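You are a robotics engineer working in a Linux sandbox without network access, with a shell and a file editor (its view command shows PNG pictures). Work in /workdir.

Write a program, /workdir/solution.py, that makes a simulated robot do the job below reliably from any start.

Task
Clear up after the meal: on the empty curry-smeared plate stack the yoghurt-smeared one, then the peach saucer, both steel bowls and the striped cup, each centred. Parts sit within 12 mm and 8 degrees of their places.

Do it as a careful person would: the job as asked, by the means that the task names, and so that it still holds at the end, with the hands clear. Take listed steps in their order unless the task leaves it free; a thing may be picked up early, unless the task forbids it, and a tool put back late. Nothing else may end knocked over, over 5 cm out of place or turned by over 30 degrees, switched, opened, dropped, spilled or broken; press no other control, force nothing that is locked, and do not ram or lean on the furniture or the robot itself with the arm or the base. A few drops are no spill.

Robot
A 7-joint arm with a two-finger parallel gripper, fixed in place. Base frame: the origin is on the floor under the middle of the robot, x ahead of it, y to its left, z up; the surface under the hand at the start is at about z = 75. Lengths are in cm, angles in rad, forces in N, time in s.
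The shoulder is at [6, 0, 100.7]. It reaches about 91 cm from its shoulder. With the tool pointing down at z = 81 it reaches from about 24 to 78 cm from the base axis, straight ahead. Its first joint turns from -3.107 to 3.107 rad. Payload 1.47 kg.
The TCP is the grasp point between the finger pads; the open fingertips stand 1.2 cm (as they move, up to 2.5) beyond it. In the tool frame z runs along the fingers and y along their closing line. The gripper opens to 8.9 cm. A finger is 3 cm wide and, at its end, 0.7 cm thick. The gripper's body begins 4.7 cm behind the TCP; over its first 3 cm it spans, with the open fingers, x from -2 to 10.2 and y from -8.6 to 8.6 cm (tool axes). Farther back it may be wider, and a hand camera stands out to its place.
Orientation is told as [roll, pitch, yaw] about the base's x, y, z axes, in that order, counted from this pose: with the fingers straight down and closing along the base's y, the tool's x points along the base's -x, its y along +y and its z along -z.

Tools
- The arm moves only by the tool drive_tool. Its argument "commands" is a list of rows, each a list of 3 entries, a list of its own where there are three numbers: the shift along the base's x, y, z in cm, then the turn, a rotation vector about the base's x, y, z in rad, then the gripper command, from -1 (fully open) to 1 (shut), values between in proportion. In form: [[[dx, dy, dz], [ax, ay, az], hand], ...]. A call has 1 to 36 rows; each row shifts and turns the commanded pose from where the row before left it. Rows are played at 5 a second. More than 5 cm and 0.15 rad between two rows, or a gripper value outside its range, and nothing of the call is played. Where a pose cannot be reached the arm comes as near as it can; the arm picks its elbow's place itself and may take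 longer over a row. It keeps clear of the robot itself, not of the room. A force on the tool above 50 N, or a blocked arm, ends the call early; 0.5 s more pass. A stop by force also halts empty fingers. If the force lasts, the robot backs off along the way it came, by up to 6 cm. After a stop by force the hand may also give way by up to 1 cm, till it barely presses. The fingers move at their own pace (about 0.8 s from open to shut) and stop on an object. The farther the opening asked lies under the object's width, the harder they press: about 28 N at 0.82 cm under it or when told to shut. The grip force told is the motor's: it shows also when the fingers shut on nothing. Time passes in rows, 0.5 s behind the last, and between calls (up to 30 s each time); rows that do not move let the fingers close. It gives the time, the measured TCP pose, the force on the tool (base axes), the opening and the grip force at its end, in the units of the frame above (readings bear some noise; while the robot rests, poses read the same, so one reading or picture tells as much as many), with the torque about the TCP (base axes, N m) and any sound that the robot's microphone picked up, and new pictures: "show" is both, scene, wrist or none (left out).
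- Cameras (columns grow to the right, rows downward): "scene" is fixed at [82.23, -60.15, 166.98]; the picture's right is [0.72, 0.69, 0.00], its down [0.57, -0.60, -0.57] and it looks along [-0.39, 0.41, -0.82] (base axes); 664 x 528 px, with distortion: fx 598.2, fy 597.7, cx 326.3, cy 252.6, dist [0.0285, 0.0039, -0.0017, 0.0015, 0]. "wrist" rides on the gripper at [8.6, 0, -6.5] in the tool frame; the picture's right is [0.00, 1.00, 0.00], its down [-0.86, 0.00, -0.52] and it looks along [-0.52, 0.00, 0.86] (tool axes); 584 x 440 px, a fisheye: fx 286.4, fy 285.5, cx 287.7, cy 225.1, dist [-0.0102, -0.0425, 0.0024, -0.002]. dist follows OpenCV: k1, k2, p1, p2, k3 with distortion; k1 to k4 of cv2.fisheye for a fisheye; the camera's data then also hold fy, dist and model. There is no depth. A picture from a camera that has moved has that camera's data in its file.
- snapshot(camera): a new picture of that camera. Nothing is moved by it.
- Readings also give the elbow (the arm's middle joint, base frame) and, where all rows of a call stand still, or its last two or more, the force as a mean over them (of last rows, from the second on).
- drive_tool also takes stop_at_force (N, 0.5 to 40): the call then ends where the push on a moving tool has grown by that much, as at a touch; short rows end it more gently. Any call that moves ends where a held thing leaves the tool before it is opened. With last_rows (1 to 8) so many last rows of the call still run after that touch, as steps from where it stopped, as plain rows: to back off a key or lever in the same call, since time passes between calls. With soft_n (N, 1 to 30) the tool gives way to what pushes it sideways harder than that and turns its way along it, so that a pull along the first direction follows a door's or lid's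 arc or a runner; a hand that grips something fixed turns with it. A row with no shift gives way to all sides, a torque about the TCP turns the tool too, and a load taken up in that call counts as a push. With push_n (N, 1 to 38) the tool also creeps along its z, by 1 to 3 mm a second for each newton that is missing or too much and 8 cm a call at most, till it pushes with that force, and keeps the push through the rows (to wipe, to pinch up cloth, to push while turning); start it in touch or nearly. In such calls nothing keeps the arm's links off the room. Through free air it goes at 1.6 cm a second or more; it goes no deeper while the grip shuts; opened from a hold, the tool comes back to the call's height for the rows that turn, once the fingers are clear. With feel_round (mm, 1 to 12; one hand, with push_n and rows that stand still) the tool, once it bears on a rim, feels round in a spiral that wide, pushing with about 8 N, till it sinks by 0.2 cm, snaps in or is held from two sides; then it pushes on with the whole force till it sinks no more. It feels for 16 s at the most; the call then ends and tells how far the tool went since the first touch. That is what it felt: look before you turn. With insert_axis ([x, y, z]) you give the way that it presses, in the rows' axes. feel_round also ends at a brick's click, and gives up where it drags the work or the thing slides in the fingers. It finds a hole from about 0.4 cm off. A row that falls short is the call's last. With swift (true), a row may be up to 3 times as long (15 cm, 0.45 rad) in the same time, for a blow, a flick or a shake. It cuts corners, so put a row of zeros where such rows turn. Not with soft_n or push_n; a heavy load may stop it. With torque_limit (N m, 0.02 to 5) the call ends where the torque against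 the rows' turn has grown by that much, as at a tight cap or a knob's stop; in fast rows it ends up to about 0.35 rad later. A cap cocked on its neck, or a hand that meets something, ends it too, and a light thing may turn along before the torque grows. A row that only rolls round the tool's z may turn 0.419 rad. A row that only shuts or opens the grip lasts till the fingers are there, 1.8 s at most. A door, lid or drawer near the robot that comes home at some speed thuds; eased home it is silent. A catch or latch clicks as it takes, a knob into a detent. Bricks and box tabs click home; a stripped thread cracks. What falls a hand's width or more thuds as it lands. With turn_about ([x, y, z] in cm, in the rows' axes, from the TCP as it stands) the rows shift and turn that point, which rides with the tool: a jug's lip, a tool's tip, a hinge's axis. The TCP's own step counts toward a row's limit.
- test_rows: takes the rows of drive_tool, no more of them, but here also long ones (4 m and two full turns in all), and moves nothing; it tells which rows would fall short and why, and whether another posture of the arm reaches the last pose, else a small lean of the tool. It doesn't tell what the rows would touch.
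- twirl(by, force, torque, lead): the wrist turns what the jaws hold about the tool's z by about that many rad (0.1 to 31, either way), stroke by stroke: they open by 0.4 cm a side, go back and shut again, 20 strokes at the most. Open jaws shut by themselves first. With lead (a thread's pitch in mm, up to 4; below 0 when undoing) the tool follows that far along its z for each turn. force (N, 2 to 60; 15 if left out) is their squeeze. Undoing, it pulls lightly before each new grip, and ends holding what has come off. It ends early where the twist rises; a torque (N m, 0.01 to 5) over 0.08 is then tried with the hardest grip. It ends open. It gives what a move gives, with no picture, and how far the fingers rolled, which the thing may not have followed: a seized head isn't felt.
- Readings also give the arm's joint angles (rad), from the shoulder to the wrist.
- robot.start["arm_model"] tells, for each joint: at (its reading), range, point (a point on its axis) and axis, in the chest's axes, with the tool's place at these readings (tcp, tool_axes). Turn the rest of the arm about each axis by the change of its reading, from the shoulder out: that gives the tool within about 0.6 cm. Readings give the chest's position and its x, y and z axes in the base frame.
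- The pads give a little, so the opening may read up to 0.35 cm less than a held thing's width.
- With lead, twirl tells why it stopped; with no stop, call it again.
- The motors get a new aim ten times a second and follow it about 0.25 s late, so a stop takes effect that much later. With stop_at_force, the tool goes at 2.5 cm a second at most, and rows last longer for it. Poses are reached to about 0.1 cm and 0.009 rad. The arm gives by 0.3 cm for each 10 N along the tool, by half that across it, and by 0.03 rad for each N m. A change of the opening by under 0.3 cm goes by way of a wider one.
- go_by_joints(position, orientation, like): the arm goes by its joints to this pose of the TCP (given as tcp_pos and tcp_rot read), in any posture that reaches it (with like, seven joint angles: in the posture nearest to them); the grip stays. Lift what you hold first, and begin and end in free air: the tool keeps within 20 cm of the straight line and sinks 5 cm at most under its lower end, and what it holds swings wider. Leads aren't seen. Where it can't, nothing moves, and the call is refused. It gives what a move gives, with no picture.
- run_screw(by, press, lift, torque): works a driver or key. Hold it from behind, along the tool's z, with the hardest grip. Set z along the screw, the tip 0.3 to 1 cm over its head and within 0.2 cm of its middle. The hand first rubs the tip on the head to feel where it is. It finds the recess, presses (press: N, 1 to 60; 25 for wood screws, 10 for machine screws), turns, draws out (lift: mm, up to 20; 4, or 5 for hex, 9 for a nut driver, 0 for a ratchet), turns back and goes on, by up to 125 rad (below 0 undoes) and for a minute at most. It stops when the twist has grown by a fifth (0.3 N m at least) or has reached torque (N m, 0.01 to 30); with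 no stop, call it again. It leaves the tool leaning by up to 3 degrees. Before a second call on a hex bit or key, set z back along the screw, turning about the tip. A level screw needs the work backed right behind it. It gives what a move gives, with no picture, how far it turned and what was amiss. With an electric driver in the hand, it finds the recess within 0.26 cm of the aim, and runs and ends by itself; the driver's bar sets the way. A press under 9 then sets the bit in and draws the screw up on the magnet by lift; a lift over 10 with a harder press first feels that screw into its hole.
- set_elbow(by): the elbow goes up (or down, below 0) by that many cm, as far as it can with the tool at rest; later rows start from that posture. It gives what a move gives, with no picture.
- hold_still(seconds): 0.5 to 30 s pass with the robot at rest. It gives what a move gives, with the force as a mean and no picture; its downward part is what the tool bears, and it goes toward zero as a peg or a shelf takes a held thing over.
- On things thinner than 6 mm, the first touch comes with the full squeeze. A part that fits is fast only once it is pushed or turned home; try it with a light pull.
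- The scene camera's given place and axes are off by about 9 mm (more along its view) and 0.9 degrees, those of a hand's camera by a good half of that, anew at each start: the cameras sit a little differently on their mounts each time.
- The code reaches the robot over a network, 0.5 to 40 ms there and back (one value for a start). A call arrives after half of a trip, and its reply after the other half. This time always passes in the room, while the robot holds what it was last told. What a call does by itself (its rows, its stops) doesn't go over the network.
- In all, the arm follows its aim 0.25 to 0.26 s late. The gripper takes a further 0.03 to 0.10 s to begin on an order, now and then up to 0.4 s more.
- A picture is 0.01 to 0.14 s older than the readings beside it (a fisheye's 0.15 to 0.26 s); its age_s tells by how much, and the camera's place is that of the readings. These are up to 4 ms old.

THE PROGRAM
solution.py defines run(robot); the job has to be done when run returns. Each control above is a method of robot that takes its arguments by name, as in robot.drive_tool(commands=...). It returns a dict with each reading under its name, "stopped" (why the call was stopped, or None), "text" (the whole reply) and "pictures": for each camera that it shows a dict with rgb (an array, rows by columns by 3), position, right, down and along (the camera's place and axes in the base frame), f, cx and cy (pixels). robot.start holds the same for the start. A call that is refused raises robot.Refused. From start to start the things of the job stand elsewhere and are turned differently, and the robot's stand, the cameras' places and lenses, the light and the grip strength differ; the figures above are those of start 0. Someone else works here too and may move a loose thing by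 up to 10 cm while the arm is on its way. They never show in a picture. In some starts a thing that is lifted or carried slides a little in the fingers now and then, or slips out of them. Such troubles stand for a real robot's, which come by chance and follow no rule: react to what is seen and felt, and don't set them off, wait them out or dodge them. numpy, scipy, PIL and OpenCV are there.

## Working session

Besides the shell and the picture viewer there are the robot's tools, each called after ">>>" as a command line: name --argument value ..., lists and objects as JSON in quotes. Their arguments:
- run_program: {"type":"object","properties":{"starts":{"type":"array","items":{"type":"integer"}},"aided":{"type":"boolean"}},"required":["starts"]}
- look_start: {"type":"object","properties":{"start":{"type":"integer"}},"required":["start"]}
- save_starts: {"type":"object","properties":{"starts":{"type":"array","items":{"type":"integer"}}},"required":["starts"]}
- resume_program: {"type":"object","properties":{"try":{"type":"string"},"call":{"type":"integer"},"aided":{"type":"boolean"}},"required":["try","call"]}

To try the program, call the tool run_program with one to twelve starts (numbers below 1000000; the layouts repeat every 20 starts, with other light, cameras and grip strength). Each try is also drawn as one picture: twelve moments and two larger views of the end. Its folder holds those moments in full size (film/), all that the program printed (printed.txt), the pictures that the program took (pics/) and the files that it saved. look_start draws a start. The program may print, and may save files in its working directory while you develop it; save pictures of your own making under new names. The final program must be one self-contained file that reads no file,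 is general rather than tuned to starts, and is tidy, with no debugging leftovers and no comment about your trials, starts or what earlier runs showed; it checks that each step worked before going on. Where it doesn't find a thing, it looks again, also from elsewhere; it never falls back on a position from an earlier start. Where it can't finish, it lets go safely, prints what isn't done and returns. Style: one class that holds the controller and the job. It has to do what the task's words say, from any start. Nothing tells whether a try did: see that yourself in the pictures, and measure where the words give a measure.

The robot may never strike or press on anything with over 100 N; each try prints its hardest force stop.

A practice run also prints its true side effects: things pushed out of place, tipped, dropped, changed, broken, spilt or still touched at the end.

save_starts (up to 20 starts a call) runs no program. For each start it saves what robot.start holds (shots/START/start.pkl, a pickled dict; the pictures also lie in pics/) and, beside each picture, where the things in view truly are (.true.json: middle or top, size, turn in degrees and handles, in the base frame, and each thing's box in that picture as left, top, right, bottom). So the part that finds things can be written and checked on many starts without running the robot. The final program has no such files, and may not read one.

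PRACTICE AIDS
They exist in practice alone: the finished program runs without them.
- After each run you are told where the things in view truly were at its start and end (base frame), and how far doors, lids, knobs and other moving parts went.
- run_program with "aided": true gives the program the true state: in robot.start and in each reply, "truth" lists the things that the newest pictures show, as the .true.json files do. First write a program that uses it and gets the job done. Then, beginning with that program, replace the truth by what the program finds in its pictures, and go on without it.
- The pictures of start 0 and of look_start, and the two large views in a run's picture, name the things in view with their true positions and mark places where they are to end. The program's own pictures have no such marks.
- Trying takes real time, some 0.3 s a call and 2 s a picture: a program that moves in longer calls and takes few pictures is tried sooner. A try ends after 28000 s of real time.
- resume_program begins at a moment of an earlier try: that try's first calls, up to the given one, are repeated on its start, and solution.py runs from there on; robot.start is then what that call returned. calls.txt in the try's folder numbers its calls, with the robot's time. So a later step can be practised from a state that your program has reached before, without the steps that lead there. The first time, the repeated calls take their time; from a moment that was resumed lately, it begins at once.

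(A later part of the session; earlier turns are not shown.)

```bash
cd /workdir; ls; wc -l src/*.py; ls runs | tail -30; free -m; nproc
```

```text
__pycache__
bak
build.sh
cal.pkl
dv.py
e1.py
e2.py
e3.py
e4.py
e5.py
e6.py
ed1.py
lg.sh
lib.py
log.txt
mont.py
mont2.py
mounts.pkl
pics
rows.pkl
runs
shots
show.py
solution.py
src
src_old
start0
t1.py
t10.py
t11.py
t12.py
t13.py
t14.py
t15.py
t16.py
t17.py
t18.py
t19.py
t2.py
t3.py
t4.py
t5.py
t6.py
t7.py
t8.py
t9.py
tp.py
tq.py
v
  240 src/a_head.py
  194 src/b_see.py
  363 src/c_arm.py
  238 src/d_find.py
   67 src/dev.py
   96 src/dev_aided.py
  301 src/e_job.py
 1499 total
008_start16
008_start5
008_start7
009_start0
009_start12
009_start16
009_start3
009_start5
009_start9
010_start2
010_start5
011_start2
012_start21
012_start22
012_start23
012_start30
012_start32
012_start36
013_start40
013_start44
013_start45
013_start46
013_start47
013_start48
013_start49
013_start51
013_start53
013_start55
013_start57
013_start58
               total        used        free      shared  buff/cache   available
Mem:            3984         277        3778          13         104        3707
Swap:              0           0           0
2
```

```bash
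cd /workdir; cat src/a_head.py
```

```text
"""Stack the dishes of a finished meal on the empty curry plate.

Everything is found with the hand camera, by round rims of known size and colour; the same rims
tell how the camera sits on its mount. Plates, saucer and bowls are pinched at the rim with the
hand leaning along the wall, and the cup is gripped across. Each dish is measured in the hand,
set down by touch, and measured again on the stack.
Lengths are in cm and angles in rad, in the base frame. A step that fails raises RuntimeError.
"""
from contextlib import suppress
from types import SimpleNamespace as Record

import cv2
import numpy as np
from scipy.ndimage import gaussian_filter1d
from scipy.optimize import least_squares
from scipy.sparse import coo_matrix
from scipy.sparse.csgraph import dijkstra
from scipy.spatial import ConvexHull
from scipy.spatial.transform import Rotation

rad = np.radians
TABLE = 75.0
UP = np.array([0.0, 0.0, 1.0])
LEVEL = np.array([1.0, 1.0, 0.0])
HEADINGS = np.arange(24) * rad(15)
TOOL_DOWN = np.diag([-1.0, 1.0, -1.0])
CAMERA_PLACE = np.array([8.6, 0.0, -6.5])
CAMERA_AXES = np.array([[0, 1, 0], [-0.856, 0, -0.517], [-0.517, 0, 0.856]])  # right, down, along
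OPEN = 8.9
APPROACH, HOVER = 3.5, 7.0  # the last way to a grip along the fingers, and the descent before it
DISH_FLOOR = 0.45
MAST = (-7.5, 18.3, 3.5, 0.0, 200.0)  # the pole on the robot's own stand

# From logarithmic colours to tones: brightness, red over green, green over blue.
TONES = np.float32([[1 / 3, 1 / 3, 1 / 3], [1, -1, 0], [0, 1, -1]]).T
ANY_EDGE = np.float32([5.4, 8, 8])


def kind_of(name, radius, height, foot, line=None, edge=None, tone=None, rings=(0.7, 0.8, 0.9),
            handle=(), parts=(), **grip):
    """What is known of a kind of thing.

    radius and height are the rim's. Its edge shows at the radius line, where the tones change
    outward as edge says (None: in any way); tone is the colour on rings at these shares of line.
    handle and parts are upright cylinders: (reach toward the handle, radius, bottom, top), counted
    from the rim's middle.
    """
    return Record(name=name, radius=radius, height=height, foot=foot, line=line, edge=edge, tone=tone,
                  rings=rings, handle=handle, parts=parts, **grip)


# A pinch: the hand's lean from upright, the opening, and the outer fingertip's place (radius,
# height). draw is how far the fingers pull the rim in, sag how far the dish then hangs, held the
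# openings that mean a hold, and dip how far its free side is lowered to set it down with the force
# press. release lists steps of the outer fingertip (outward, up, lean, opening). nest is how much
# higher the next dish of this kind stands in it.
PLATE = kind_of(
    "plate", 9.25, 2.52, 6.1, line=9.05, edge=(-3.6, 0, 0), tone=(-0.1, 0.0, 0.04),
    rings=(0.85, 0.89, 0.93), nest=0.6, lean=rad(54), gap=2.0, tip=(7.25, 0.8), draw=0.4, sag=rad(11),
    held=(0.12, 1.4), dip=rad(8), press=2,
    release=[(0, 0.1, 0, 2.0), (2.4, 0.7, rad(-22), 3.5), (1.5, 0.6, 0, 3.5), (0, 4, 0, 3.5)])
SAUCER = kind_of(
    "saucer", 6.95, 1.95, 4.2, line=6.98, edge=(0, -6, 0), tone=(-0.3, 0.25, 0.19),
    lean=rad(45), gap=2.0, tip=(6.05, 0.65), draw=0.2, sag=rad(13),
    held=(0.12, 1.2), dip=rad(5), press=2,
    release=[(0, 0.1, 0, 1.8), (1.6, 0.9, rad(-20), 3.0), (1.0, 1.0, 0, 3.0), (0, 4, 0, 3.0)])
BOWL = kind_of(
    "bowl", 4.8, 2.84, 2.9, line=4.76, tone=(-0.75, 0.03, 0.04), nest=0.7,
    lean=rad(32), gap=2.0, tip=(4.4, 0.7), draw=0.0, sag=rad(-2),
    held=(0.12, 1.2), dip=0.0, press=2,
    release=[(0, 0.1, 0, 2.0), (1.0, 1.2, rad(-10), 2.6), (0.8, 1.2, 0, 2.6), (0, 4, 0, 2.6)])
CUP = kind_of(
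    "cup", 3.6, 6.9, 2.6, line=3.3, edge=(4, -2, -3), tone=(-0.65, 0.1, 0.17),
    handle=[(4.4, 0.3, -0.7, -0.2), (5.0, 0.3, -0.7, -0.2), (5.5, 0.3, -1.1, -0.4), (5.9, 0.3, -2.8, -0.6)],
    lean=rad(22), gap=OPEN, tip=None, sag=0.0, held=(6.0, 7.8), dip=0.0, press=5, release=None)
FULL_PLATE = kind_of("plate with food", 9.25, 2.75, 6.1, parts=[(0, 5, 0, 2.5)])
BREAD_BOWL = kind_of("bread bowl", 9.9, 4.4, 6.0, line=9.75, tone=(-0.3, 0.08, 0.12))
TEAL_JUG = kind_of(
    "teal jug", 7.6, 22.1, 7.0, line=7.5, tone=(-0.1, 0.04, 0.09),
    handle=[(9.6, 1.0, -2.8, -1.4), (11.4, 1.0, -4.5, -2), (11.8, 1.0, -9, -4.5), (11.5, 1.0, -13, -9),
            (10.4, 1.0, -16, -13), (8.8, 1.0, -17.2, -15.5)],
    parts=[(0, 2.5, 0, 1.7), (-8.5, 2.5, -4, 0)])
PINK_JUG = kind_of(
    "pink jug", 8.4, 24.4, 8.3, line=8.2, edge=(0, -7, 3), tone=(-0.1, 0.33, -0.09),
    handle=[(10.2, 1.4, -2.8, -1), (12, 1.4, -5, -2), (13.2, 1.4, -10, -5), (13, 1.4, -15, -10),
            (11.8, 1.4, -18.5, -15), (9.8, 1.4, -20, -18)],
    parts=[(0, 6.5, 0, 2), (-8.2, 2, -4, 0)])
PINK_PATCH = kind_of("part of the toothpick holder", 1.8, 2.9, 1.8)

DISH_NAMES = [kind.name for kind in (PLATE, SAUCER, BOWL, CUP)]
ORDER = ["curry plate", "yoghurt plate", "peach saucer", "first steel bowl", "second steel bowl",
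         "striped cup"]
WANTED = [(PLATE, 2), (SAUCER, 1), (BOWL, 2), (CUP, 1), (TEAL_JUG, 1), (PINK_JUG, 1)]


# ---------------------------------------------------------------- geometry

def heading(angle):
    angle = np.asarray(angle, float)
    return np.stack([np.cos(angle), np.sin(angle), np.zeros_like(angle)], -1)


def turn(vector):
    return Rotation.from_rotvec(vector).as_matrix()


def spin(angle):
    """Rotation about the vertical, for one angle or many."""
    return turn(np.asarray(angle, float)[..., None] * UP)


def unit(vector):
    return vector / np.linalg.norm(vector, axis=-1, keepdims=True)


def upright_to(normal):
    """The least rotation that takes the vertical to normal."""
    axis = np.cross(UP, normal)
    size = np.linalg.norm(axis, axis=-1, keepdims=True)
    return turn(axis * np.arctan2(size, normal[..., 2:]) / (size + 1e-12))


def tilt_of(normal):
    return float(np.arccos(np.clip(normal[2], -1, 1)))


def apart(a, b):
    """Level distance between two points."""
    return float(np.hypot(a[0] - b[0], a[1] - b[1]))


def step_between(pose, other):
    """The shift and the rotation vector that lead from one (place, axes) to another."""
    return other[0] - pose[0], Rotation.from_matrix(other[1] @ pose[1].T).as_rotvec()


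def fingertip_reach(gap):
    """How far the fingertips stand beyond the TCP; they swing on 5.5 cm links."""
    return np.sqrt(5.5 ** 2 - (gap / 2 - 0.9) ** 2) - 3.0


def hand_spheres(places, axes, gap):
    """The hand as spheres: their middles for many tool poses, and their radii."""
    half = [(0, gap / 2 + 0.2, 0.6, 1.4), (0, gap / 2 + 0.9, -2.0, 1.6),
            (0, 3.9 + 0.37 * gap, -4.8, 1.4), (0, 3.6 + 0.37 * gap, -7.5, 1.6), (0, 1.8, -7.5, 2.9)]
    middle = [(0, 0, -11.5, 4.7), (-4.5, 0, -10, 2.8), (0, 0, -16, 4.6), (0, 0, -21, 5.0),
              (0, 0, -26, 5.2), (8.8, 0, -7.5, 2.6), (6, 0, -11.5, 2.2)]
    spheres = np.array(half + [(x, -y, z, r) for x, y, z, r in half] + middle)
    return places[:, None] + spheres[:, :3] @ axes.transpose(0, 2, 1), spheres[:, 3]


def gaps_to(posts, points, radius, half_height=0.0):
    """Distances from spheres, or from discs of some thickness, to upright cylinders.

    posts has rows (x, y, radius, bottom, top); the result has one last axis more than points.
    """
    side = np.hypot(points[..., 0, None] - posts[:, 0], points[..., 1, None] - posts[:, 1])
    side = side - posts[:, 2]
    over = np.maximum(points[..., 2, None] - posts[:, 4], posts[:, 3] - points[..., 2, None])
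    if half_height:
        side, over, radius = side - radius, over - half_height, 0.0
    outside = np.hypot(np.maximum(side, 0), np.maximum(over, 0))
    return outside + np.minimum(np.maximum(side, over), 0) - np.asarray(radius)[..., None]


def lift_over(posts, bottoms, radius):
    """How far level discs must rise to pass over upright cylinders, with a ramp round each."""
    side = np.hypot(bottoms[:, 0, None] - posts[:, 0], bottoms[:, 1, None] - posts[:, 1]) - posts[:, 2]
    ramp = 0.9 * np.maximum(0, side - radius - 1.5)
    return (posts[:, 4] + 1.5 - ramp - bottoms[:, 2, None]).max(1, initial=0)


def crowding(room, spare):
    """What it costs to come within room of things, and within spare of a joint's limit."""
    cost = 1.5 * np.maximum(0, 4 - room) ** 2 + 100 * np.maximum(0, 1.2 - room) + 1000 * np.maximum(0, -room)
    return np.where((room > -1) & (spare > 0), cost + 30 * np.maximum(0, 0.3 - spare), np.inf)


def cheapest_way(grid, start_costs, goal_costs):
    """The cost and the nodes of the best way through a carry map."""
    size = grid.cost.size
    tails, heads, weights = [np.full(len(grid.starts), size)], [grid.starts], [start_costs + 1e-6]
    for step in np.array(list(np.ndindex(3, 3, 3))) - 1:
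        if step.any():
            tails.append(grid.index[1:-1, 1:-1].ravel())
            heads.append(np.roll(grid.index, -step, (0, 1, 2))[1:-1, 1:-1].ravel())
            length = np.linalg.norm(step * [grid.pitch, 2.0, 2.0])
            weights.append(length * (grid.cost[tails[-1]] + grid.cost[heads[-1]]) / 2)
    tails, heads, weights = (np.concatenate(part) for part in (tails, heads, weights))
    keep = np.isfinite(weights)
    graph = coo_matrix((weights[keep], (tails[keep], heads[keep])), shape=(size + 1, size + 1))
    total, before = dijkstra(graph.tocsr(), indices=size, return_predecessors=True)
    total = total[grid.goals] + goal_costs
    way = [grid.goals[total.argmin()]]
    while np.isfinite(total.min()) and before[way[0]] != size:
        way.insert(0, before[way[0]])
    return total.min(), way


def grip_in_dish(kind, side):
    """Pose of the tool, counted from the rim's middle, that takes a dish with the fingers along x.

    For a pinch side tells which finger is the outer one, for a grip across which way the hand leans.
    """
    if kind.tip is None:
        return -1.2 * UP, turn([side * kind.lean, 0, 0]) @ spin(-np.pi / 2) @ TOOL_DOWN
    out = np.array([np.cos(kind.lean), 0, -np.sin(kind.lean)])
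    along = np.array([-np.sin(kind.lean), 0, -np.cos(kind.lean)])
    axes = np.column_stack([np.cross(side * out, along), side * out, along])
    tip = np.array([kind.tip[0], 0, kind.tip[1] - kind.height])
    return tip - out * kind.gap / 2 - along * fingertip_reach(kind.gap), axes


def hanging(kind, side):
    """Middle and normal of a rim in the tool frame, once the fingers have shut and lifted it."""
    place, axes = grip_in_dish(kind, side)
    if kind.tip is None:
        return -axes.T @ place, axes[2]
    pinch = axes.T @ (kind.radius * heading(0) - place) * [1, 0, 1] - kind.draw * UP
    tool = turn([0, kind.sag, 0]) @ axes
    return pinch - kind.radius * tool[0], tool[2]


def set_down_pose(kind, grip, seat):
    """Tool pose at which a dish, held level by grip, meets seat with the free side of its foot."""
    if not kind.dip:
        return seat + kind.height * UP + grip[0], grip[1]
    out = unit(grip[0] * LEVEL)
    dip = turn(-kind.dip * np.cross(UP, out))
    arm = grip[0] + kind.height * UP + kind.foot * out
    return seat - kind.foot * out + (dip @ arm[..., None])[..., 0], dip @ grip[1]


def camera_pose(eye, target, roll):
    """Tool poses that put the hand camera at eye, aimed at target, on the side roll of the hand."""
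    along = unit(target - eye)
    right = unit(np.cross(along, heading(roll)))
    axes = np.stack([right, np.cross(along, right), along], -1) @ CAMERA_AXES
    axes = Rotation.from_matrix(axes).as_matrix()
    return eye - axes @ CAMERA_PLACE, axes
```

```bash
cd /workdir; cat src/c_arm.py
```

```text
class DishStacker:
    """The arm's controller and the job."""

    def __init__(self, robot):
        self.robot = robot
        self.reading = robot.start
        self.aim = self.pose()
        self.opening = OPEN
        self.mount = np.zeros(6)  # how the hand camera sits off its given pose
        self.white = np.zeros(3)  # the tone of white in this light
        self.views, self.landmarks = [], []
        self.things, self.dishes = [], []  # all on the table; the stack's dishes, lowest first
        self.outline = None  # the edges of the area that the things stand in
        self.refused = []  # postures that the robot wouldn't take
        self.floor = TABLE + 28  # the empty hand stays above this till the tall things are known
        self.random = np.random.default_rng(0)
        model, chest = robot.start["arm_model"], np.array(robot.start["chest position"])
        self.model = Record(
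            at=np.array(model["at"]), range=np.array(model["range"]),
            point=np.array(model["point"]) + chest, axis=unit(np.array(model["axis"])),
            tcp=np.array(model["tcp"]) + chest, tool=np.array(model["tool_axes"]).T)
        self.shoulder = self.model.point[0]

    # ------------------------------------------------------------ the arm's model

    def forward(self, joints):
        """TCP, tool axes, and each joint's point and axis, for many postures."""
        model = self.model
        rot, shift = np.tile(np.eye(3), (len(joints), 1, 1)), np.zeros((len(joints), 3))
        points, axes = [], []
        for point, axis, angle in zip(model.point, model.axis, (joints - model.at).T):
            points.append(rot @ point + shift)
            axes.append(rot @ axis)
            rot = rot @ turn(angle[:, None] * axis)
            shift = points[-1] - rot @ point
        return rot @ model.tcp + shift, rot @ model.tool, np.stack(points, 1), np.stack(axes, 1)

    def postures(self, places, axes, by_rows=False):
        """Elbow-up joint angles for many tool poses, and the room to their limits (below 0: none)."""
        wrist = places - 25 * axes[:, :, 2] - self.shoulder
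        joints = np.tile([0, 0.2, 0, 1.8, 0, 1.3, 0], (len(places), 1))
        joints[:, 0] = np.arctan2(wrist[:, 1], wrist[:, 0])
        free = [0, 1, 3, 4, 5]
        for _ in range(14):
            tcp, tool, points, shafts = self.forward(joints)
            error = np.hstack([(places - tcp) / 30, np.cross(tool[:, :, 2], axes[:, :, 2])])
            swing = np.cross(shafts[:, free], tool[:, None, :, 2])
            jacobian = np.concatenate([np.cross(shafts[:, free], (tcp[:, None] - points[:, free])) / 30,
                                       np.cross(tool[:, None, :, 2], swing)], 2)
            normal = jacobian @ jacobian.transpose(0, 2, 1) + 1e-3 * np.eye(5)
            step = np.linalg.solve(normal, jacobian @ error[:, :, None])[:, :, 0]
            joints[:, free] += step * np.minimum(1, 0.6 / (abs(step).max(1, keepdims=True) + 1e-9))
            joints[:, 3] = np.clip(joints[:, 3], 0.3, 3.15)
        tcp, tool, _, _ = self.forward(joints)
        joints[:, 6] = np.arctan2((axes[:, :, 0] * tool[:, :, 1]).sum(1),
                                  (axes[:, :, 0] * tool[:, :, 0]).sum(1))
        miss = np.linalg.norm(np.hstack([(places - tcp) / 10, tool[:, :, 2] - axes[:, :, 2]]), axis=1)
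        return joints, np.where(miss < 0.01, self.joint_room(joints, by_rows), -1.0)

    def joint_room(self, joints, by_rows=False):
        """The least room to a joint's limit, a stretched elbow, a straight wrist or a refused posture.

        A move by rows needs more, as the robot picks its own posture there.
        """
        low, high = self.model.range.T
        room = np.minimum(joints - low, high - joints) - 0.04
        room[:, 3] = np.minimum(room[:, 3], joints[:, 3] - 0.4)
        room[:, 5] = np.minimum(room[:, 5], joints[:, 5] - 0.2)
        if by_rows:
            room[:, 5:] -= [0.1, 0.3]
        return np.column_stack([room] + [abs(joints - posture).max(1) - 0.15
                                         for posture in self.refused]).min(1)

    def clearance(self, joints, posts, gap, floor):
        """Least distance of the arm from the posts, the table and the robot's own column and mast."""
        tcp, tool, points, shafts = self.forward(joints)
        hand, radii = hand_spheres(tcp, tool, gap)
        back = np.array([0, 8, 16, 24, 32.0])
        forearm = points[:, 4, None] - shafts[:, 4, None] * back[:, None]
        upper = points[:, 1, None] + shafts[:, 2, None] * np.array([[14.0], [24.0]])
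        centres = np.hstack([hand, forearm, points[:, 3, None], upper])
        radii = np.r_[radii, 7.5, 7.5, 6.0, 6.0, 7.5, 8.5, 6.5, 6.5]
        column = np.array([[*self.shoulder[:2], 5.0, 0, self.shoulder[2] + 7]])
        least = gaps_to(column, centres[:, :-7], radii[:-7]).min((1, 2))
        least = np.minimum(least, gaps_to(column, points[:, 4], 9.5)[:, 0])
        least = np.minimum(least, (centres[:, :, 2] - radii)[:, :-2].min(1) - floor)
        return np.minimum(least, gaps_to(np.vstack([posts, MAST]), centres, radii).min((1, 2)))

    def posts(self, without=()):
        """What stands on the table, as upright cylinders (x, y, radius, bottom, top)."""
        rows = []
        for thing in self.things:
            if any(thing is other for other in without):
                continue
            kind, (x, y, z) = thing.kind, thing.centre
            rows.append((x, y, kind.radius, TABLE, z + kind.radius * np.sin(tilt_of(thing.normal))))
            for reach, radius, bottom, top in [*kind.handle, *kind.parts]:
                rows += [(x + reach * way[0], y + reach * way[1], radius, z + bottom, z + top)
                         for way in heading(thing.handles)]
        return np.unique(np.reshape(rows, (-1, 5)), axis=0)

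    # ------------------------------------------------------------ moving

    def pose(self):
        axes = Rotation.from_euler("xyz", self.reading["tcp_rot"]).as_matrix() @ TOOL_DOWN
        return np.array(self.reading["tcp_pos"], float), axes

    def joints(self):
        return np.array(self.reading["joint angles"], float)

    def command(self, name, **arguments):
        try:
            self.reading = getattr(self.robot, name)(**arguments)
        except self.robot.Refused as refusal:
            raise RuntimeError(f"the robot refused a move ({refusal})") from None
        return self.reading

    def drive(self, steps, pace=2.0, rest=0, **guard):
        """Go in straight lines through steps of (place, axes, opening), pace cm a row.

        Tells whether the move ended at a touch that was asked for with stop_at_force.
        """
        rows = []
        for place, axes, opening in steps:
            shift, twist = step_between(self.aim, (place, axes))
            count = 1 + int(max(np.linalg.norm(shift) / pace,
                                np.linalg.norm(twist) / min(0.14, 0.1 * pace)))
            for gap in np.linspace(self.opening, opening, count + 1)[1:]:
                rows.append([(shift / count).tolist(), (twist / count).tolist(), 1 - 2 * gap / OPEN])
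            self.aim, self.opening = (place, axes), opening
        rows += [[[0, 0, 0], [0, 0, 0], 1 - 2 * self.opening / OPEN]] * rest
        for first in range(0, len(rows), 36):
            reply = self.command("drive_tool", commands=rows[first:first + 36], **guard)
            short = any(key.startswith("out of reach") for key in reply)
            if reply["stopped"] or short:
                self.aim = self.pose()
                if "as much as was asked" in (reply["stopped"] or ""):
                    return True
                raise RuntimeError(reply["stopped"] or "a pose was out of reach")
        return False

    def first_short(self, poses):
        """The number of the first of these poses that a drive through them would miss, or None."""
        steps = map(step_between, [self.aim, *poses], poses)
        rows = [[shift.tolist(), twist.tolist(), 1 - 2 * self.opening / OPEN] for shift, twist in steps]
        with suppress(self.robot.Refused):
            verdict = self.robot.test_rows(commands=rows[:36]).get("would fall short")
            if verdict:
                return int(verdict.split()[1].strip(",")) - 1
        return None

    def raise_elbow(self):
        """Bring the elbow back up if a move by rows has swung it aside."""
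        place, axes = self.pose()
        both = np.vstack([self.joints(), self.postures(place[None], axes[None])[0]])
        now, high = self.forward(both)[2][:, 3, 2]
        if high - now > 4:
            self.command("set_elbow", by=float(high - now))

    def shift(self, by, **how):
        return self.drive([(self.aim[0] + by, self.aim[1], self.opening)], **how)

    def set_opening(self, gap):
        self.opening = gap
        self.drive([], rest=4)

    def hop(self, joints, place=None, axes=None):
        """One short move by the joints, to a posture and the pose that goes with it."""
        if place is None:
            place, axes = (part[0] for part in self.forward(joints[None])[:2])
        angles = Rotation.from_matrix(axes @ TOOL_DOWN).as_euler("xyz")
        try:
            reply = self.command("go_by_joints", position=place.tolist(),
                                 orientation=angles.tolist(), like=joints.tolist())
        except RuntimeError:
            self.refused.append(joints)
            raise
        self.aim = self.pose() if reply["stopped"] else (place, axes)
        if reply["stopped"]:
            raise RuntimeError(reply["stopped"])

    def travel(self, place, axes):
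        """Take the empty hand to a pose, round and over all that stands on the table."""
        goal, spare = self.postures(place[None], axes[None])
        if spare[0] < 0:
            raise RuntimeError("a pose is out of reach")
        self.raise_elbow()
        ends = np.vstack([self.joints(), goal])
        posts = self.posts()
        nodes = np.vstack([ends, self.stopovers(ends, place, axes)])
        room = self.clearance(nodes, posts, self.opening, self.floor)
        if room[1] < 0:
            raise RuntimeError("there is no room for the arm at a pose")
        weights = np.array([1.5, 1.5, 1, 1, 0.5, 0.5, 0.25])
        cost = np.linalg.norm((nodes[:, None] - nodes) * weights, axis=2) + 0.15
        cost[room < min(3.0, room[:2].min())] = np.inf
        checked = set()
        while True:
            total, before = dijkstra(cost, indices=0, return_predecessors=True)
            if not np.isfinite(total[1]):
                raise RuntimeError("there is no free way to a pose")
            way = [1]
            while way[0]:
                way.insert(0, before[way[0]])
            legs = set(zip(way, way[1:]))
            if legs <= checked:
                break
            for a, b in legs - checked:
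                share = np.linspace(0, 1, 30)
                need = np.minimum(3.5, np.minimum(room[a] + 10 * share, room[b] + 10 * (1 - share)))
                between = np.linspace(nodes[a], nodes[b], 30)
                if (self.clearance(between, posts, self.opening, self.floor) < need - 0.5).any():
                    cost[a, b] = np.inf
                checked.add((a, b))
        stops = []
        for a, b in zip(way, way[1:]):
            count = 1 + int(abs((nodes[b] - nodes[a]) * weights).max() / 0.9)
            stops.extend(np.linspace(nodes[a], nodes[b], count + 1)[1:])
        for joints in stops[:-1]:
            self.hop(joints)
        self.hop(goal[0], place, axes)

    def stopovers(self, ends, place, axes):
        """Postures round the present one, over both ends of a journey, and high between them."""
        here = self.pose()
        places, turns = [], []
        for point, tool in (here, (place, axes)):
            inward = unit((self.shoulder - point) * LEVEL)
            for rise in (5, 10, 16, 23, 30):
                for pull in (0, 8, 16):
                    places.append(point + rise * UP + pull * inward)
                    turns.append(tool)
        near, spare = self.postures(np.array(places), np.array(turns))
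        high = ends[0] + (ends[1] - ends[0]) * self.random.uniform(-0.1, 1.1, (40, 1))
        high[:, 1:6] = [-0.2, 0, 1.5, 0, 1.8] + self.random.uniform(-0.3, 0.3, (40, 5)) * [1, 0, 1, 1, 1]
        round_about = ends[0] + self.random.uniform(-0.5, 0.5, (30, 7))
        inside = ((round_about > self.model.range[:, 0] + 0.1) & (round_about < self.model.range[:, 1] - 0.1))
        return np.vstack([near[spare > 0], high[self.joint_room(high) > 0], round_about[inside.all(1)]])

    def viewpoint(self, target, distance, slant, unlike):
        """The best free pose from which the hand camera sees target otherwise than the views in unlike."""
        grid = np.meshgrid(np.arange(0, 6.2, rad(30)), np.arange(0, 6.2, rad(30)),
                           slant + rad([0, 15, 30]), distance + np.array([0, 7, 15.0]))
        bearing, roll, slants, far = (part.ravel() for part in grid)
        eyes = target + far[:, None] * (np.sin(slants)[:, None] * heading(bearing)
                                        + np.cos(slants)[:, None] * UP)
        places, axes = camera_pose(eyes, target + 0.15 * far[:, None] * -heading(roll), roll)
        joints, spare = self.postures(places, axes)
        posts = self.posts()
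        room = self.clearance(joints, posts, self.opening, self.floor)
        cost = np.linalg.norm((joints - self.joints()) * [1, 1, 0, 1, 0.5, 0.5, 0.25], axis=1)
        cost += 4 * (slants - slant) + 0.12 * (far - distance) + np.maximum(0, 6 - room)
        cost += 3 * np.maximum(0, 0.3 - spare) + 2 * np.maximum(0, axes[:, 2, 2] + 0.7)
        tall = posts[posts[:, 4] > TABLE + 12]
        sight = np.linspace(eyes, target, 12)[:-2]
        cost += 1.5 * np.maximum(0, 5 - gaps_to(tall, sight, 0.0).min((0, 2), initial=99))
        for view in unlike:
            between = np.arccos(np.clip(unit(eyes - target) @ unit(view.eye - target), -1, 1))
            cost += 8 * np.maximum(0, rad(45) - between) + 0.8 * axes[:, :, 1] @ view.axes[0]
        cost[(spare < 0) | (room < 3)] = np.inf
        best = cost.argmin()
        if not np.isfinite(cost[best]):
            raise RuntimeError("there is no place to look from")
        return places[best], axes[best]

    # ------------------------------------------------------------ planning a carry

    def carry_map(self, dish, grip, goal):
        """A grid of ways to hold the level dish between its place and goal, with their costs.

        The dish keeps low, rising only over what is in its way, and stays among the things seen
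        on the table, so that it would land on the table if it slipped.
        """
        kind, start = dish.kind, dish.centre
        along = heading(np.arctan2(goal[1] - start[1], goal[0] - start[0]))
        count = round(apart(start, goal) / 2.5)
        pitch = apart(start, goal) / count if count else 2.5
        ahead, aside = 5, 6 + count // 2
        i, j, k = np.mgrid[-ahead:count + ahead + 1, -aside:aside + 1, :len(HEADINGS)]
        spots = (start * LEVEL + (TABLE + kind.height) * UP
                 + np.outer(i * pitch, along) + np.outer(j * 2.0, np.cross(UP, along)))
        turns = spin(HEADINGS)[k.ravel()]
        places, axes = spots + turns @ grip[0], turns @ grip[1]
        gap = 1.0 if kind.tip else OPEN

        low = self.posts(without=[dish] + [thing for thing in self.things if thing.kind.height > 12])
        tall = self.posts(without=[thing for thing in self.things if thing.kind.height <= 12])
        hand, radii = hand_spheres(places, axes, gap)
        lift = np.minimum(3.3, 2.4 + 0.15 * np.linalg.norm((spots - dish.origin) * LEVEL, axis=1))
        lift = np.maximum(lift, lift_over(low, spots - (kind.height + 0.1 * kind.radius) * UP, kind.foot))
        for n, radius in enumerate(radii):
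            lift = np.maximum(lift, lift_over(low, hand[:, n] - (radius - 0.5) * UP, 0.6 * radius))
        spots, places = (part + np.outer(lift, UP) for part in (spots, places))

        joints, spare = self.postures(places, axes, by_rows=True)
        width = max([kind.radius] + [part[0] for part in kind.handle])
        room = np.minimum(gaps_to(tall, spots - 0.5 * UP, width, 0.5).min(-1, initial=99),
                          self.clearance(joints, tall, gap, TABLE - 5))
        outside = (spots[:, :2] @ self.outline[:, :2].T + self.outline[:, 2]).max(-1)
        cost = 1 + 0.3 * (lift - 2.4) ** 2 + crowding(room, spare)
        cost += 0.15 * np.maximum(0, outside - 1) ** 2 + 2 * np.maximum(0, outside - 4) ** 2
        index = np.arange(cost.size).reshape(i.shape)
        return Record(places=places, axes=axes, room=room, cost=cost, index=index, pitch=pitch,
                      starts=index[ahead, aside], goals=index[ahead + count, aside])

    def pose_costs(self, poses, posts, by_rows=False):
        """For each heading, the cost of the worst of some (places, axes, opening) poses."""
        worst = 0.0
        for places, axes, gap in poses:
            joints, spare = self.postures(places, axes, by_rows)
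            hand, radii = hand_spheres(places, axes, gap)
            spare[(hand[:, :, 2] - radii).min(1) < TABLE] = -1
            worst = np.maximum(worst, crowding(self.clearance(joints, posts, gap, TABLE - 5), spare))
        return 10 * worst

    def set_down_costs(self, dish, grip, seat):
        """The cost of setting the dish on seat and letting go, for each heading."""
        kind, turns = dish.kind, spin(HEADINGS)
        places, axes = set_down_pose(kind, (turns @ grip[0], turns @ grip[1]), seat)
        poses = [(places + 0.5 * UP, axes, kind.gap), (places + 8 * UP, axes, kind.gap)]
        if kind.release:
            out = unit(turns @ grip[0] * LEVEL)
            lean = sum(step[2] for step in kind.release)
            poses.append((places + 2.5 * out + 3 * UP, turn(lean * np.cross(UP, out)) @ axes, 3.5))
        under = [other for other in self.dishes[:dish.rank] if apart(other.centre, seat) < 3]
        return self.pose_costs(poses, self.posts(without=[dish, *under]), by_rows=True)

    def seat(self, dish):
        """Where the middle of a dish's foot belongs: between the stack's axis and the dish under it."""
        under = self.dishes[dish.rank - 1]
        step = under.kind.nest if under.kind is dish.kind else DISH_FLOOR
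        middle = (self.dishes[0].centre + under.centre) / 2
        return middle * LEVEL + (under.centre[2] - under.kind.height + step) * UP

    def choose_grip(self, dish):
        """The pose from which the dish is best taken, given the way to the stack and the room there."""
        kind, seat = dish.kind, self.seat(dish)
        turns = upright_to(dish.normal) @ spin(HEADINGS)
        posts = self.posts(without=[dish])
        choices = []
        for side in (1, -1) if kind.tip else (0, 1, -1):
            place, axes = grip_in_dish(kind, side)
            places, tools = dish.centre + turns @ place, turns @ axes
            back = places - APPROACH * tools[:, :, 2]
            costs = self.pose_costs([(places, tools, kind.gap), (back, tools, kind.gap),
                                     (back + HOVER * UP, tools, kind.gap)], posts)
            for failed in dish.failed:
                costs += 2000 * np.maximum(0, np.cos(HEADINGS - failed) - 0.7)
            if kind.handle:
                across = abs(np.cos(HEADINGS[:, None] - dish.handles)).max(1)
                costs += np.where(across < 0.75, 100 * across ** 2 + 40 * abs(side), np.inf)
            tool = turn([0, kind.sag, 0]) @ axes
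            grip = -tool @ hanging(kind, side)[0], tool
            grid = self.carry_map(dish, grip, seat)
            grid.cost[grid.starts] = np.minimum(grid.cost[grid.starts], 200)
            total, way = cheapest_way(grid, costs, self.set_down_costs(dish, grip, seat))
            choices.append((total, HEADINGS[way[0] % len(HEADINGS)], side))
        total, angle, side = min(choices)
        if not np.isfinite(total):
            raise RuntimeError(f"there is no room to take the {dish.name}")
        return angle, side
```

```bash
cd /workdir; cat src/d_find.py; cat src/dev.py
```

```text
    # ------------------------------------------------------------ finding things

    def look(self):
        view = make_view(self.robot.snapshot(camera="wrist")["pictures"]["wrist"])
        view.eye, view.axes = mounted(view.given, self.mount)
        return view

    def look_at(self, target, distance=24.0, slant=rad(28)):
        """Two pictures of a place, from different sides."""
        views = []
        for _ in range(2):
            self.travel(*self.viewpoint(target, distance, slant, views))
            views.append(self.look())
        self.views += views
        self.review(views)
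        return views

    def others(self, thing):
        """What may hide a thing: all but itself and the dishes that belong under it."""
        return [other for other in self.things if other is not thing and other.rank >= thing.rank]

    def measure(self, views, kind, centre, normal, ways, others=()):
        """A fitted rim, with its quality (0 to 1) by edge and colour; a near hand may shade it."""
        rim = fit_rim(views, kind, centre, normal, ways, others)
        tone = inner_tone(views, kind, rim, kind.rings, others) - self.white
        if np.linalg.norm(views[0].eye - centre) < 22:
            tone[0] += np.clip(kind.tone[0] - tone[0], 0, 0.6)
        rim.quality = rim.score * likeness(tone, np.array(kind.tone)) * min(1.0, rim.seen / 0.3)
        return rim

    def sightings(self, views, kind, around, reach, others=()):
        """Groups of rims of a kind that the views show in one place each, the surest first."""
        groups = []
        for view in views:
            middle = view.eye * LEVEL + (TABLE + kind.height) * UP if around is None else around
            span = min(reach, 1.1 * (view.eye[2] - middle[2]) + apart(view.eye, middle))
            for centre in rim_candidates(view, kind, middle, span):
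                rim = self.measure([view], kind, centre, UP, freedom(0.4, 0.6), others)
                rim.view, rim.weight = view, rim.quality ** 2 * rim.seen
                if rim.quality > 0.3:
                    near = [group for group in groups if apart(group[0].centre, rim.centre) < 2.5]
                    if not near:
                        groups.append([rim])
                    elif near[0][-1].view is not view:
                        near[0].append(rim)
        return sorted(groups, key=lambda group: -sum(rim.weight for rim in group))

    def note_landmark(self, thing, view, rim):
        """Keep a clear sighting of a dish that stands on the table, to tell the camera's mount."""
        if thing.kind.name in DISH_NAMES and rim.quality > 0.45 and rim.seen > 0.7:
            if not thing.landmark:
                self.landmarks.append((TABLE + thing.kind.height, thing.landmark))
            thing.landmark.append((view.given, view.axes @ (rim.centre - view.eye)))

    def calibrate(self, views):
        """Find the camera's mount at which all sightings of each landmark agree."""
        def misfit(mount):
            errors = [mount / [0.6, 0.6, 0.9, 0.008, 0.008, 0.008]]
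            for height, sightings in self.landmarks:
                poses = [mounted(given, mount) for given, _ in sightings]
                rays = np.array([local @ axes for (_, local), (_, axes) in zip(sightings, poses)])
                seen = np.array([eye for eye, _ in poses]) + rays - height * UP
                size = np.linalg.norm(rays, axis=1)[:, None, None]
                weight = np.eye(3) - 0.7 * rays[:, :, None] * rays[:, None] / size ** 2
                weight /= 0.03 + 0.003 * size
                target = (weight @ seen[:, :, None]).ravel()
                design = weight[:, :, :2].reshape(-1, 2)
                errors.append(target - design @ np.linalg.lstsq(design, target, rcond=None)[0])
            return np.concatenate(errors)

        self.mount = least_squares(misfit, self.mount, loss="soft_l1", x_scale="jac").x
        for view in views:
            view.eye, view.axes = mounted(view.given, self.mount)

    def sweep(self, middle, radius, span):
        """Pictures from high over the table, on an arc round the robot."""
        side = -1 if self.joints()[6] > 0 else 1
        bearings = middle + side * (np.arange(-span, span + 0.01, 0.4) - 0.1)
        if abs(bearings[0] - self.joints()[0]) > abs(bearings[-1] - self.joints()[0]):
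            bearings = bearings[::-1]
        first = len(self.views)
        for bearing in bearings:
            eye = self.shoulder * LEVEL + radius * heading(bearing) + (TABLE + 50) * UP
            try:
                self.travel(*camera_pose(eye, eye - UP, bearing + side * np.pi / 2))
            except RuntimeError:
                continue
            self.views.append(self.look())
        return self.views[first:]

    def take_stock(self, views):
        """List what the views show on the table; gives the names of the kinds that are missing."""
        tones = np.vstack([view.colour[::4, ::4].reshape(-1, 3) for view in views])
        low, high = np.nanpercentile(tones[:, 0], [70, 95])
        self.white = np.median(tones[(tones[:, 0] > low) & (tones[:, 0] < high)], 0)
        self.things, self.landmarks, missing = [], [], []
        for kind, count in WANTED + [(BREAD_BOWL, 1)]:
            for group in self.sightings(views, kind, None, 55):
                weights = [rim.weight for rim in group]
                centre = np.average([rim.centre for rim in group], 0, weights)
                thing = self.new_thing(kind, centre)
                taken = any(apart(centre, other.centre) < max(kind.radius, other.kind.radius)
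                            for other in self.things)
                if taken or sum(weights) < 0.25:
                    continue
                floor = inner_tone([rim.view for rim in group], kind, thing, (0.15, 0.3, 0.45))
                if kind is PLATE and not np.hypot(*(floor - self.white)[1:]) < 0.12:
                    self.things.append(self.new_thing(FULL_PLATE, centre))
                elif count:
                    count -= 1
                    self.things.append(thing)
                    for rim in group:
                        self.note_landmark(thing, rim.view, rim)
            if count and kind is not BREAD_BOWL:
                missing.append(kind.name)
        self.calibrate(views)
        return missing

    @staticmethod
    def new_thing(kind, centre):
        return Record(name=kind.name, kind=kind, centre=np.r_[centre[:2], TABLE + kind.height],
                      normal=UP, handles=HEADINGS, rank=np.inf, landmark=[], since=0,
                      origin=None, gripped=None, in_hand=None, handles_in_hand=None, failed=[])

    def refine_stock(self):
        """Place all that stands on the table more exactly, with its handles."""
        for thing in self.things:
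            if thing.kind.line:
                thing.centre = self.measure(self.views[thing.since:], thing.kind, thing.centre, UP,
                                            freedom(0.5), self.others(thing)).centre
        for thing in self.things:
            if thing.kind.handle:
                self.find_handle(thing)

    def find_handle(self, thing):
        """Keep every direction in which the handle may well point."""
        angles = np.arange(120) * rad(3)
        evidence = sum(handle_evidence(view, thing, self.others(thing), angles)
                       for view in self.views[thing.since:])
        evidence = gaussian_filter1d(evidence, 0.7, mode="wrap")
        peaks = (evidence >= np.roll(evidence, 1)) & (evidence >= np.roll(evidence, -1))
        likely = angles[peaks & (evidence > 0.7 * evidence.max())]
        thing.handles = likely if evidence.max() > 0.1 else HEADINGS

    def find_holder(self, views):
        """Mark where the bright pink toothpick holder lies."""
        middle = np.mean([thing.centre for thing in self.things], 0) * LEVEL + (TABLE + 1.5) * UP
        points = level_grid(middle, 60, 0.5)
        votes = np.zeros(points.shape[:2])
        for view in views:
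            tones = colours_at(view, project(view, points)) - self.white
            pink = (tones[..., 1] > 0.45) & (tones[..., 2] < -0.1)
            votes += np.where(np.isnan(tones[..., 0]), 0, np.where(pink, 1, -0.5))
        left = points[cv2.erode((votes > 0.7).astype(np.uint8), np.ones((3, 3))) > 0]
        while len(left):
            end = left[np.linalg.norm(left - left.mean(0), axis=1).argmax()]
            centre = left[np.linalg.norm(left - end, axis=1) < 1.8].mean(0)
            self.things.append(self.new_thing(PINK_PATCH, centre))
            left = left[np.linalg.norm(left - centre, axis=1) > 1.8]

    def find(self, thing, views, ways, reach=14.0):
        """The rim of a thing, at its last place or within reach of it; None if the views don't show it."""
        kind, others = thing.kind, self.others(thing)
        twins = [other.centre for other in self.things if other.kind is kind and other is not thing]

        def fit(centre, normal):
            rim = self.measure(views, kind, centre, normal, ways, others)
            if any(np.linalg.norm((rim.centre - twin) / [2, 2, 0.3]) < 1 for twin in twins):
                rim.quality = 0.0
            return rim

        best = fit(thing.centre, thing.normal)
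        if best.quality < 0.55:
            groups = self.sightings(views, kind, thing.centre, reach, others)
            best = max([best, *(fit(group[0].centre, UP) for group in groups)], key=lambda rim: rim.quality)
        return best if best.quality > 0.4 else None

    def relocate(self, thing, centre, normal=UP, since=None):
        """Note a thing's place; if it has moved, the views before since no longer show it."""
        if apart(centre, thing.centre) > 1.2:
            thing.landmark, thing.handles = [], HEADINGS
            thing.since = len(self.views) if since is None else since
        thing.centre, thing.normal = centre, normal

    def review(self, views):
        """Let new pictures improve the camera's mount, and follow dishes that were moved on the table."""
        for thing in self.things:
            kind = thing.kind
            if kind.name not in DISH_NAMES or abs(thing.centre[2] - kind.height - TABLE) > 0.01:
                continue
            steep = [view for view in views
                     if apart(view.eye, thing.centre) < min(50, 2 * (view.eye[2] - thing.centre[2]))]
            rims = [self.measure([view], kind, thing.centre, UP, freedom(0.5, 0.5), self.others(thing))
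                    for view in steep]
            for view, rim in zip(steep, rims):
                if apart(rim.centre, thing.centre) < 1.2:
                    self.note_landmark(thing, view, rim)
            plain = [view for view, rim in zip(steep, rims) if rim.seen > 0.7]
            if plain and max(rim.quality for rim in rims) < 0.3:
                rim = self.find(thing, plain, freedom(0.5))
                if rim and rim.quality > 0.6 and abs(rim.centre[2] - thing.centre[2]) < 0.6:
                    self.relocate(thing, rim.centre * LEVEL + thing.centre * UP)
        self.calibrate(self.views + views)

    def locate(self, dish):
        """Find a dish wherever it now is, looking from farther off and at last over the whole table."""
        standing = (TABLE + dish.kind.height) * UP
        for distance, reach in ((24, 14), (32, 22), (None, 70), (24, 14)):
            first = len(self.views)
            if distance:
                views = self.look_at(dish.centre, distance)
            else:
                views = self.sweep(self.bearing(), 42, 1.4)
            rim = self.find(dish, views, freedom(0.6, 0.5, rad(4)), reach)
            if rim is None:
                dish.centre, dish.normal = dish.centre * LEVEL + standing, UP
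                continue
            far = apart(rim.centre, dish.centre) > 14
            self.relocate(dish, rim.centre, rim.normal, first)
            doubt = 0.3 if apart(rim.centre, self.dishes[0].centre) < PLATE.radius else 0.7
            if abs(rim.centre[2] - standing[2]) < doubt and tilt_of(rim.normal) < rad(6):
                level = fit_rim(views, dish.kind, rim.centre * LEVEL + standing, UP, freedom(0.3),
                                self.others(dish))
                dish.centre, dish.normal = level.centre, UP
            if distance and not far:
                return views
        raise RuntimeError(f"the {dish.name} isn't to be seen")

    def find_stack(self, dish, views, noise=0.0):
        """Follow the stack under a dish by its upper plate; tells whether the views show it."""
        plate = self.dishes[min(dish.rank - 1, 1)]
        rim = self.find(plate, views, freedom(0.5, 0.1))
        if rim and apart(rim.centre, plate.centre) > noise:
            shift = (rim.centre - plate.centre) * LEVEL
            for under in self.dishes[:dish.rank]:
                self.relocate(under, under.centre + shift, under.normal)
        return rim is not None


import pickle, time, traceback
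np.set_printoptions(precision=2,suppress=True,linewidth=200)
TN={'first steel bowl':'steel bowl','second steel bowl':'steel bowl','bowl':'steel bowl','cup':'striped cup','saucer':'peach saucer'}
HALF={'plate':1.135,'saucer':.855,'bowl':1.34,'cup':3.51}
class Dev(DishStacker):
    def __init__(s,robot):
        super().__init__(robot); s.log=[]; s.out=open('log.txt','w'); s.tag='survey'; s.truth=robot.start.get('truth') or []
    def say(s,*a): print(*a,file=s.out,flush=True)
    def command(s,name,**k):
        t0=s.reading['time_s']
        try: r=super().command(name,**k)
        except RuntimeError as e: s.say('REFUSED',name,str(k)[:200],e); raise
        x=''
        if name=='go_by_joints': x=f"dq {abs(s.joints()-k['like']).max():.2f}"
        s.say('   .',name[:5],f"t {r['time_s']} dt {r['time_s']-t0:.1f}",s.pose()[0],r['finger_gap'],r['contact_force'],'q',s.joints(),x,(r['stopped'] or '')[:80],[v for k,v in r.items() if 'reach' in k] or '')
        return r
    def look(s):
        r=s.robot.snapshot(camera='wrist'); r['pose']=s.pose(); r['gap']=s.reading['finger_gap']; r['mount']=s.mount; r['white']=s.white
        r['belief']=[(t.name,t.kind.name,t.centre.copy(),t.normal.copy(),t.in_hand,t.handles) for t in s.things]
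        s.log.append((s.tag,r)); s.truth=r.get('truth') or []
        v=make_view(r['pictures']['wrist']); v.eye,v.axes=mounted(v.given,s.mount); return v
    def cmp(s,d):
        ts=[t for t in s.truth if t['name']==TN.get(d.name,d.name)]
        if not ts: return ''
        mid=d.centre-HALF[d.kind.name]*d.normal
        def c(t): return np.array(t['centre'])-(1.35*heading(rad(t['yaw'])) if d.kind is CUP else 0)
        t=min(ts,key=lambda t:np.linalg.norm(c(t)-mid))
        x=f" handle {np.degrees(d.handles)[:3]}/{t['yaw']}" if d.kind is CUP and d.in_hand is None else ''
        return f"err {mid-c(t)} tilt {np.degrees(tilt_of(d.normal)):.1f}/{t['tilt']}{x}"
    def find(s,t,views,ways,reach=14.):
        r=super().find(t,views,ways,reach)
        s.say('  find',len(s.log)-1,t.name,'NONE' if r is None else f'q{r.quality:.2f} s{r.score:.2f} seen{r.seen:.2f} d {r.centre-t.centre}'); return r
    def survey(s):
        super().survey(); s.say('mount',s.mount)
        for t in s.things: s.say('THING',t.name,t.centre,np.degrees(t.handles)[:4] if t.kind.handle else '')
    def inspect(s,d):
        s.tag='look '+d.name; r=super().inspect(d); s.say('INSPECT',d.name,d.centre,np.array(r),s.cmp(d),'| base',s.cmp(s.dishes[min(d.rank-1,1)])); return r
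    def still_there(s,d,noise):
        s.tag='hover '+d.name; r=super().still_there(d,noise); s.say('  HOVER',r,s.cmp(d)); return r
    def choose_grip(s,d):
        r=super().choose_grip(d); s.say('  GRIP',round(np.degrees(r[0])),r[1],np.degrees(d.handles)[:4] if d.kind.handle else ''); return r
    def deliver(s,d,spot=None):
        s.tag='hand '+d.name; return super().deliver(d,spot)
    def level_grip(s,d,v):
        r=super().level_grip(d,v); s.say('  HAND',len(s.log)-1,d.in_hand[0]-d.gripped[0],round(np.degrees(np.arccos(min(1,d.in_hand[1]@d.gripped[1]))),1),s.cmp(d)); return r
    def let_go(s,d):
        p,R=s.pose(); s.say('  LETGO',p+R@d.in_hand[0]-d.kind.height*UP-s.seat(d)); super().let_go(d)
    def nudge(s,d):
        s.say('NUDGE',d.name); super().nudge(d)
    def clear_hand(s,d):
        s.tag='trouble'; s.look(); super().clear_hand(d)
    def first_short(s,p):
        r=super().first_short(p)
        if r is not None: s.say('SHORT',r,len(p),p[r][0])
        return r
def run(robot):
    global print
    import builtins
    d=Dev(robot); t=time.time()
    def print(*a,**k):
        builtins.print(*a,**k)
        if not k: builtins.print('TROUBLE',*a,file=d.out,flush=True)
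    try: d.run()
    except Exception: d.say(traceback.format_exc()); print('CRASH')
    finally: d.say('real',time.time()-t); pickle.dump(d.log,open('log.pkl','wb'))
```

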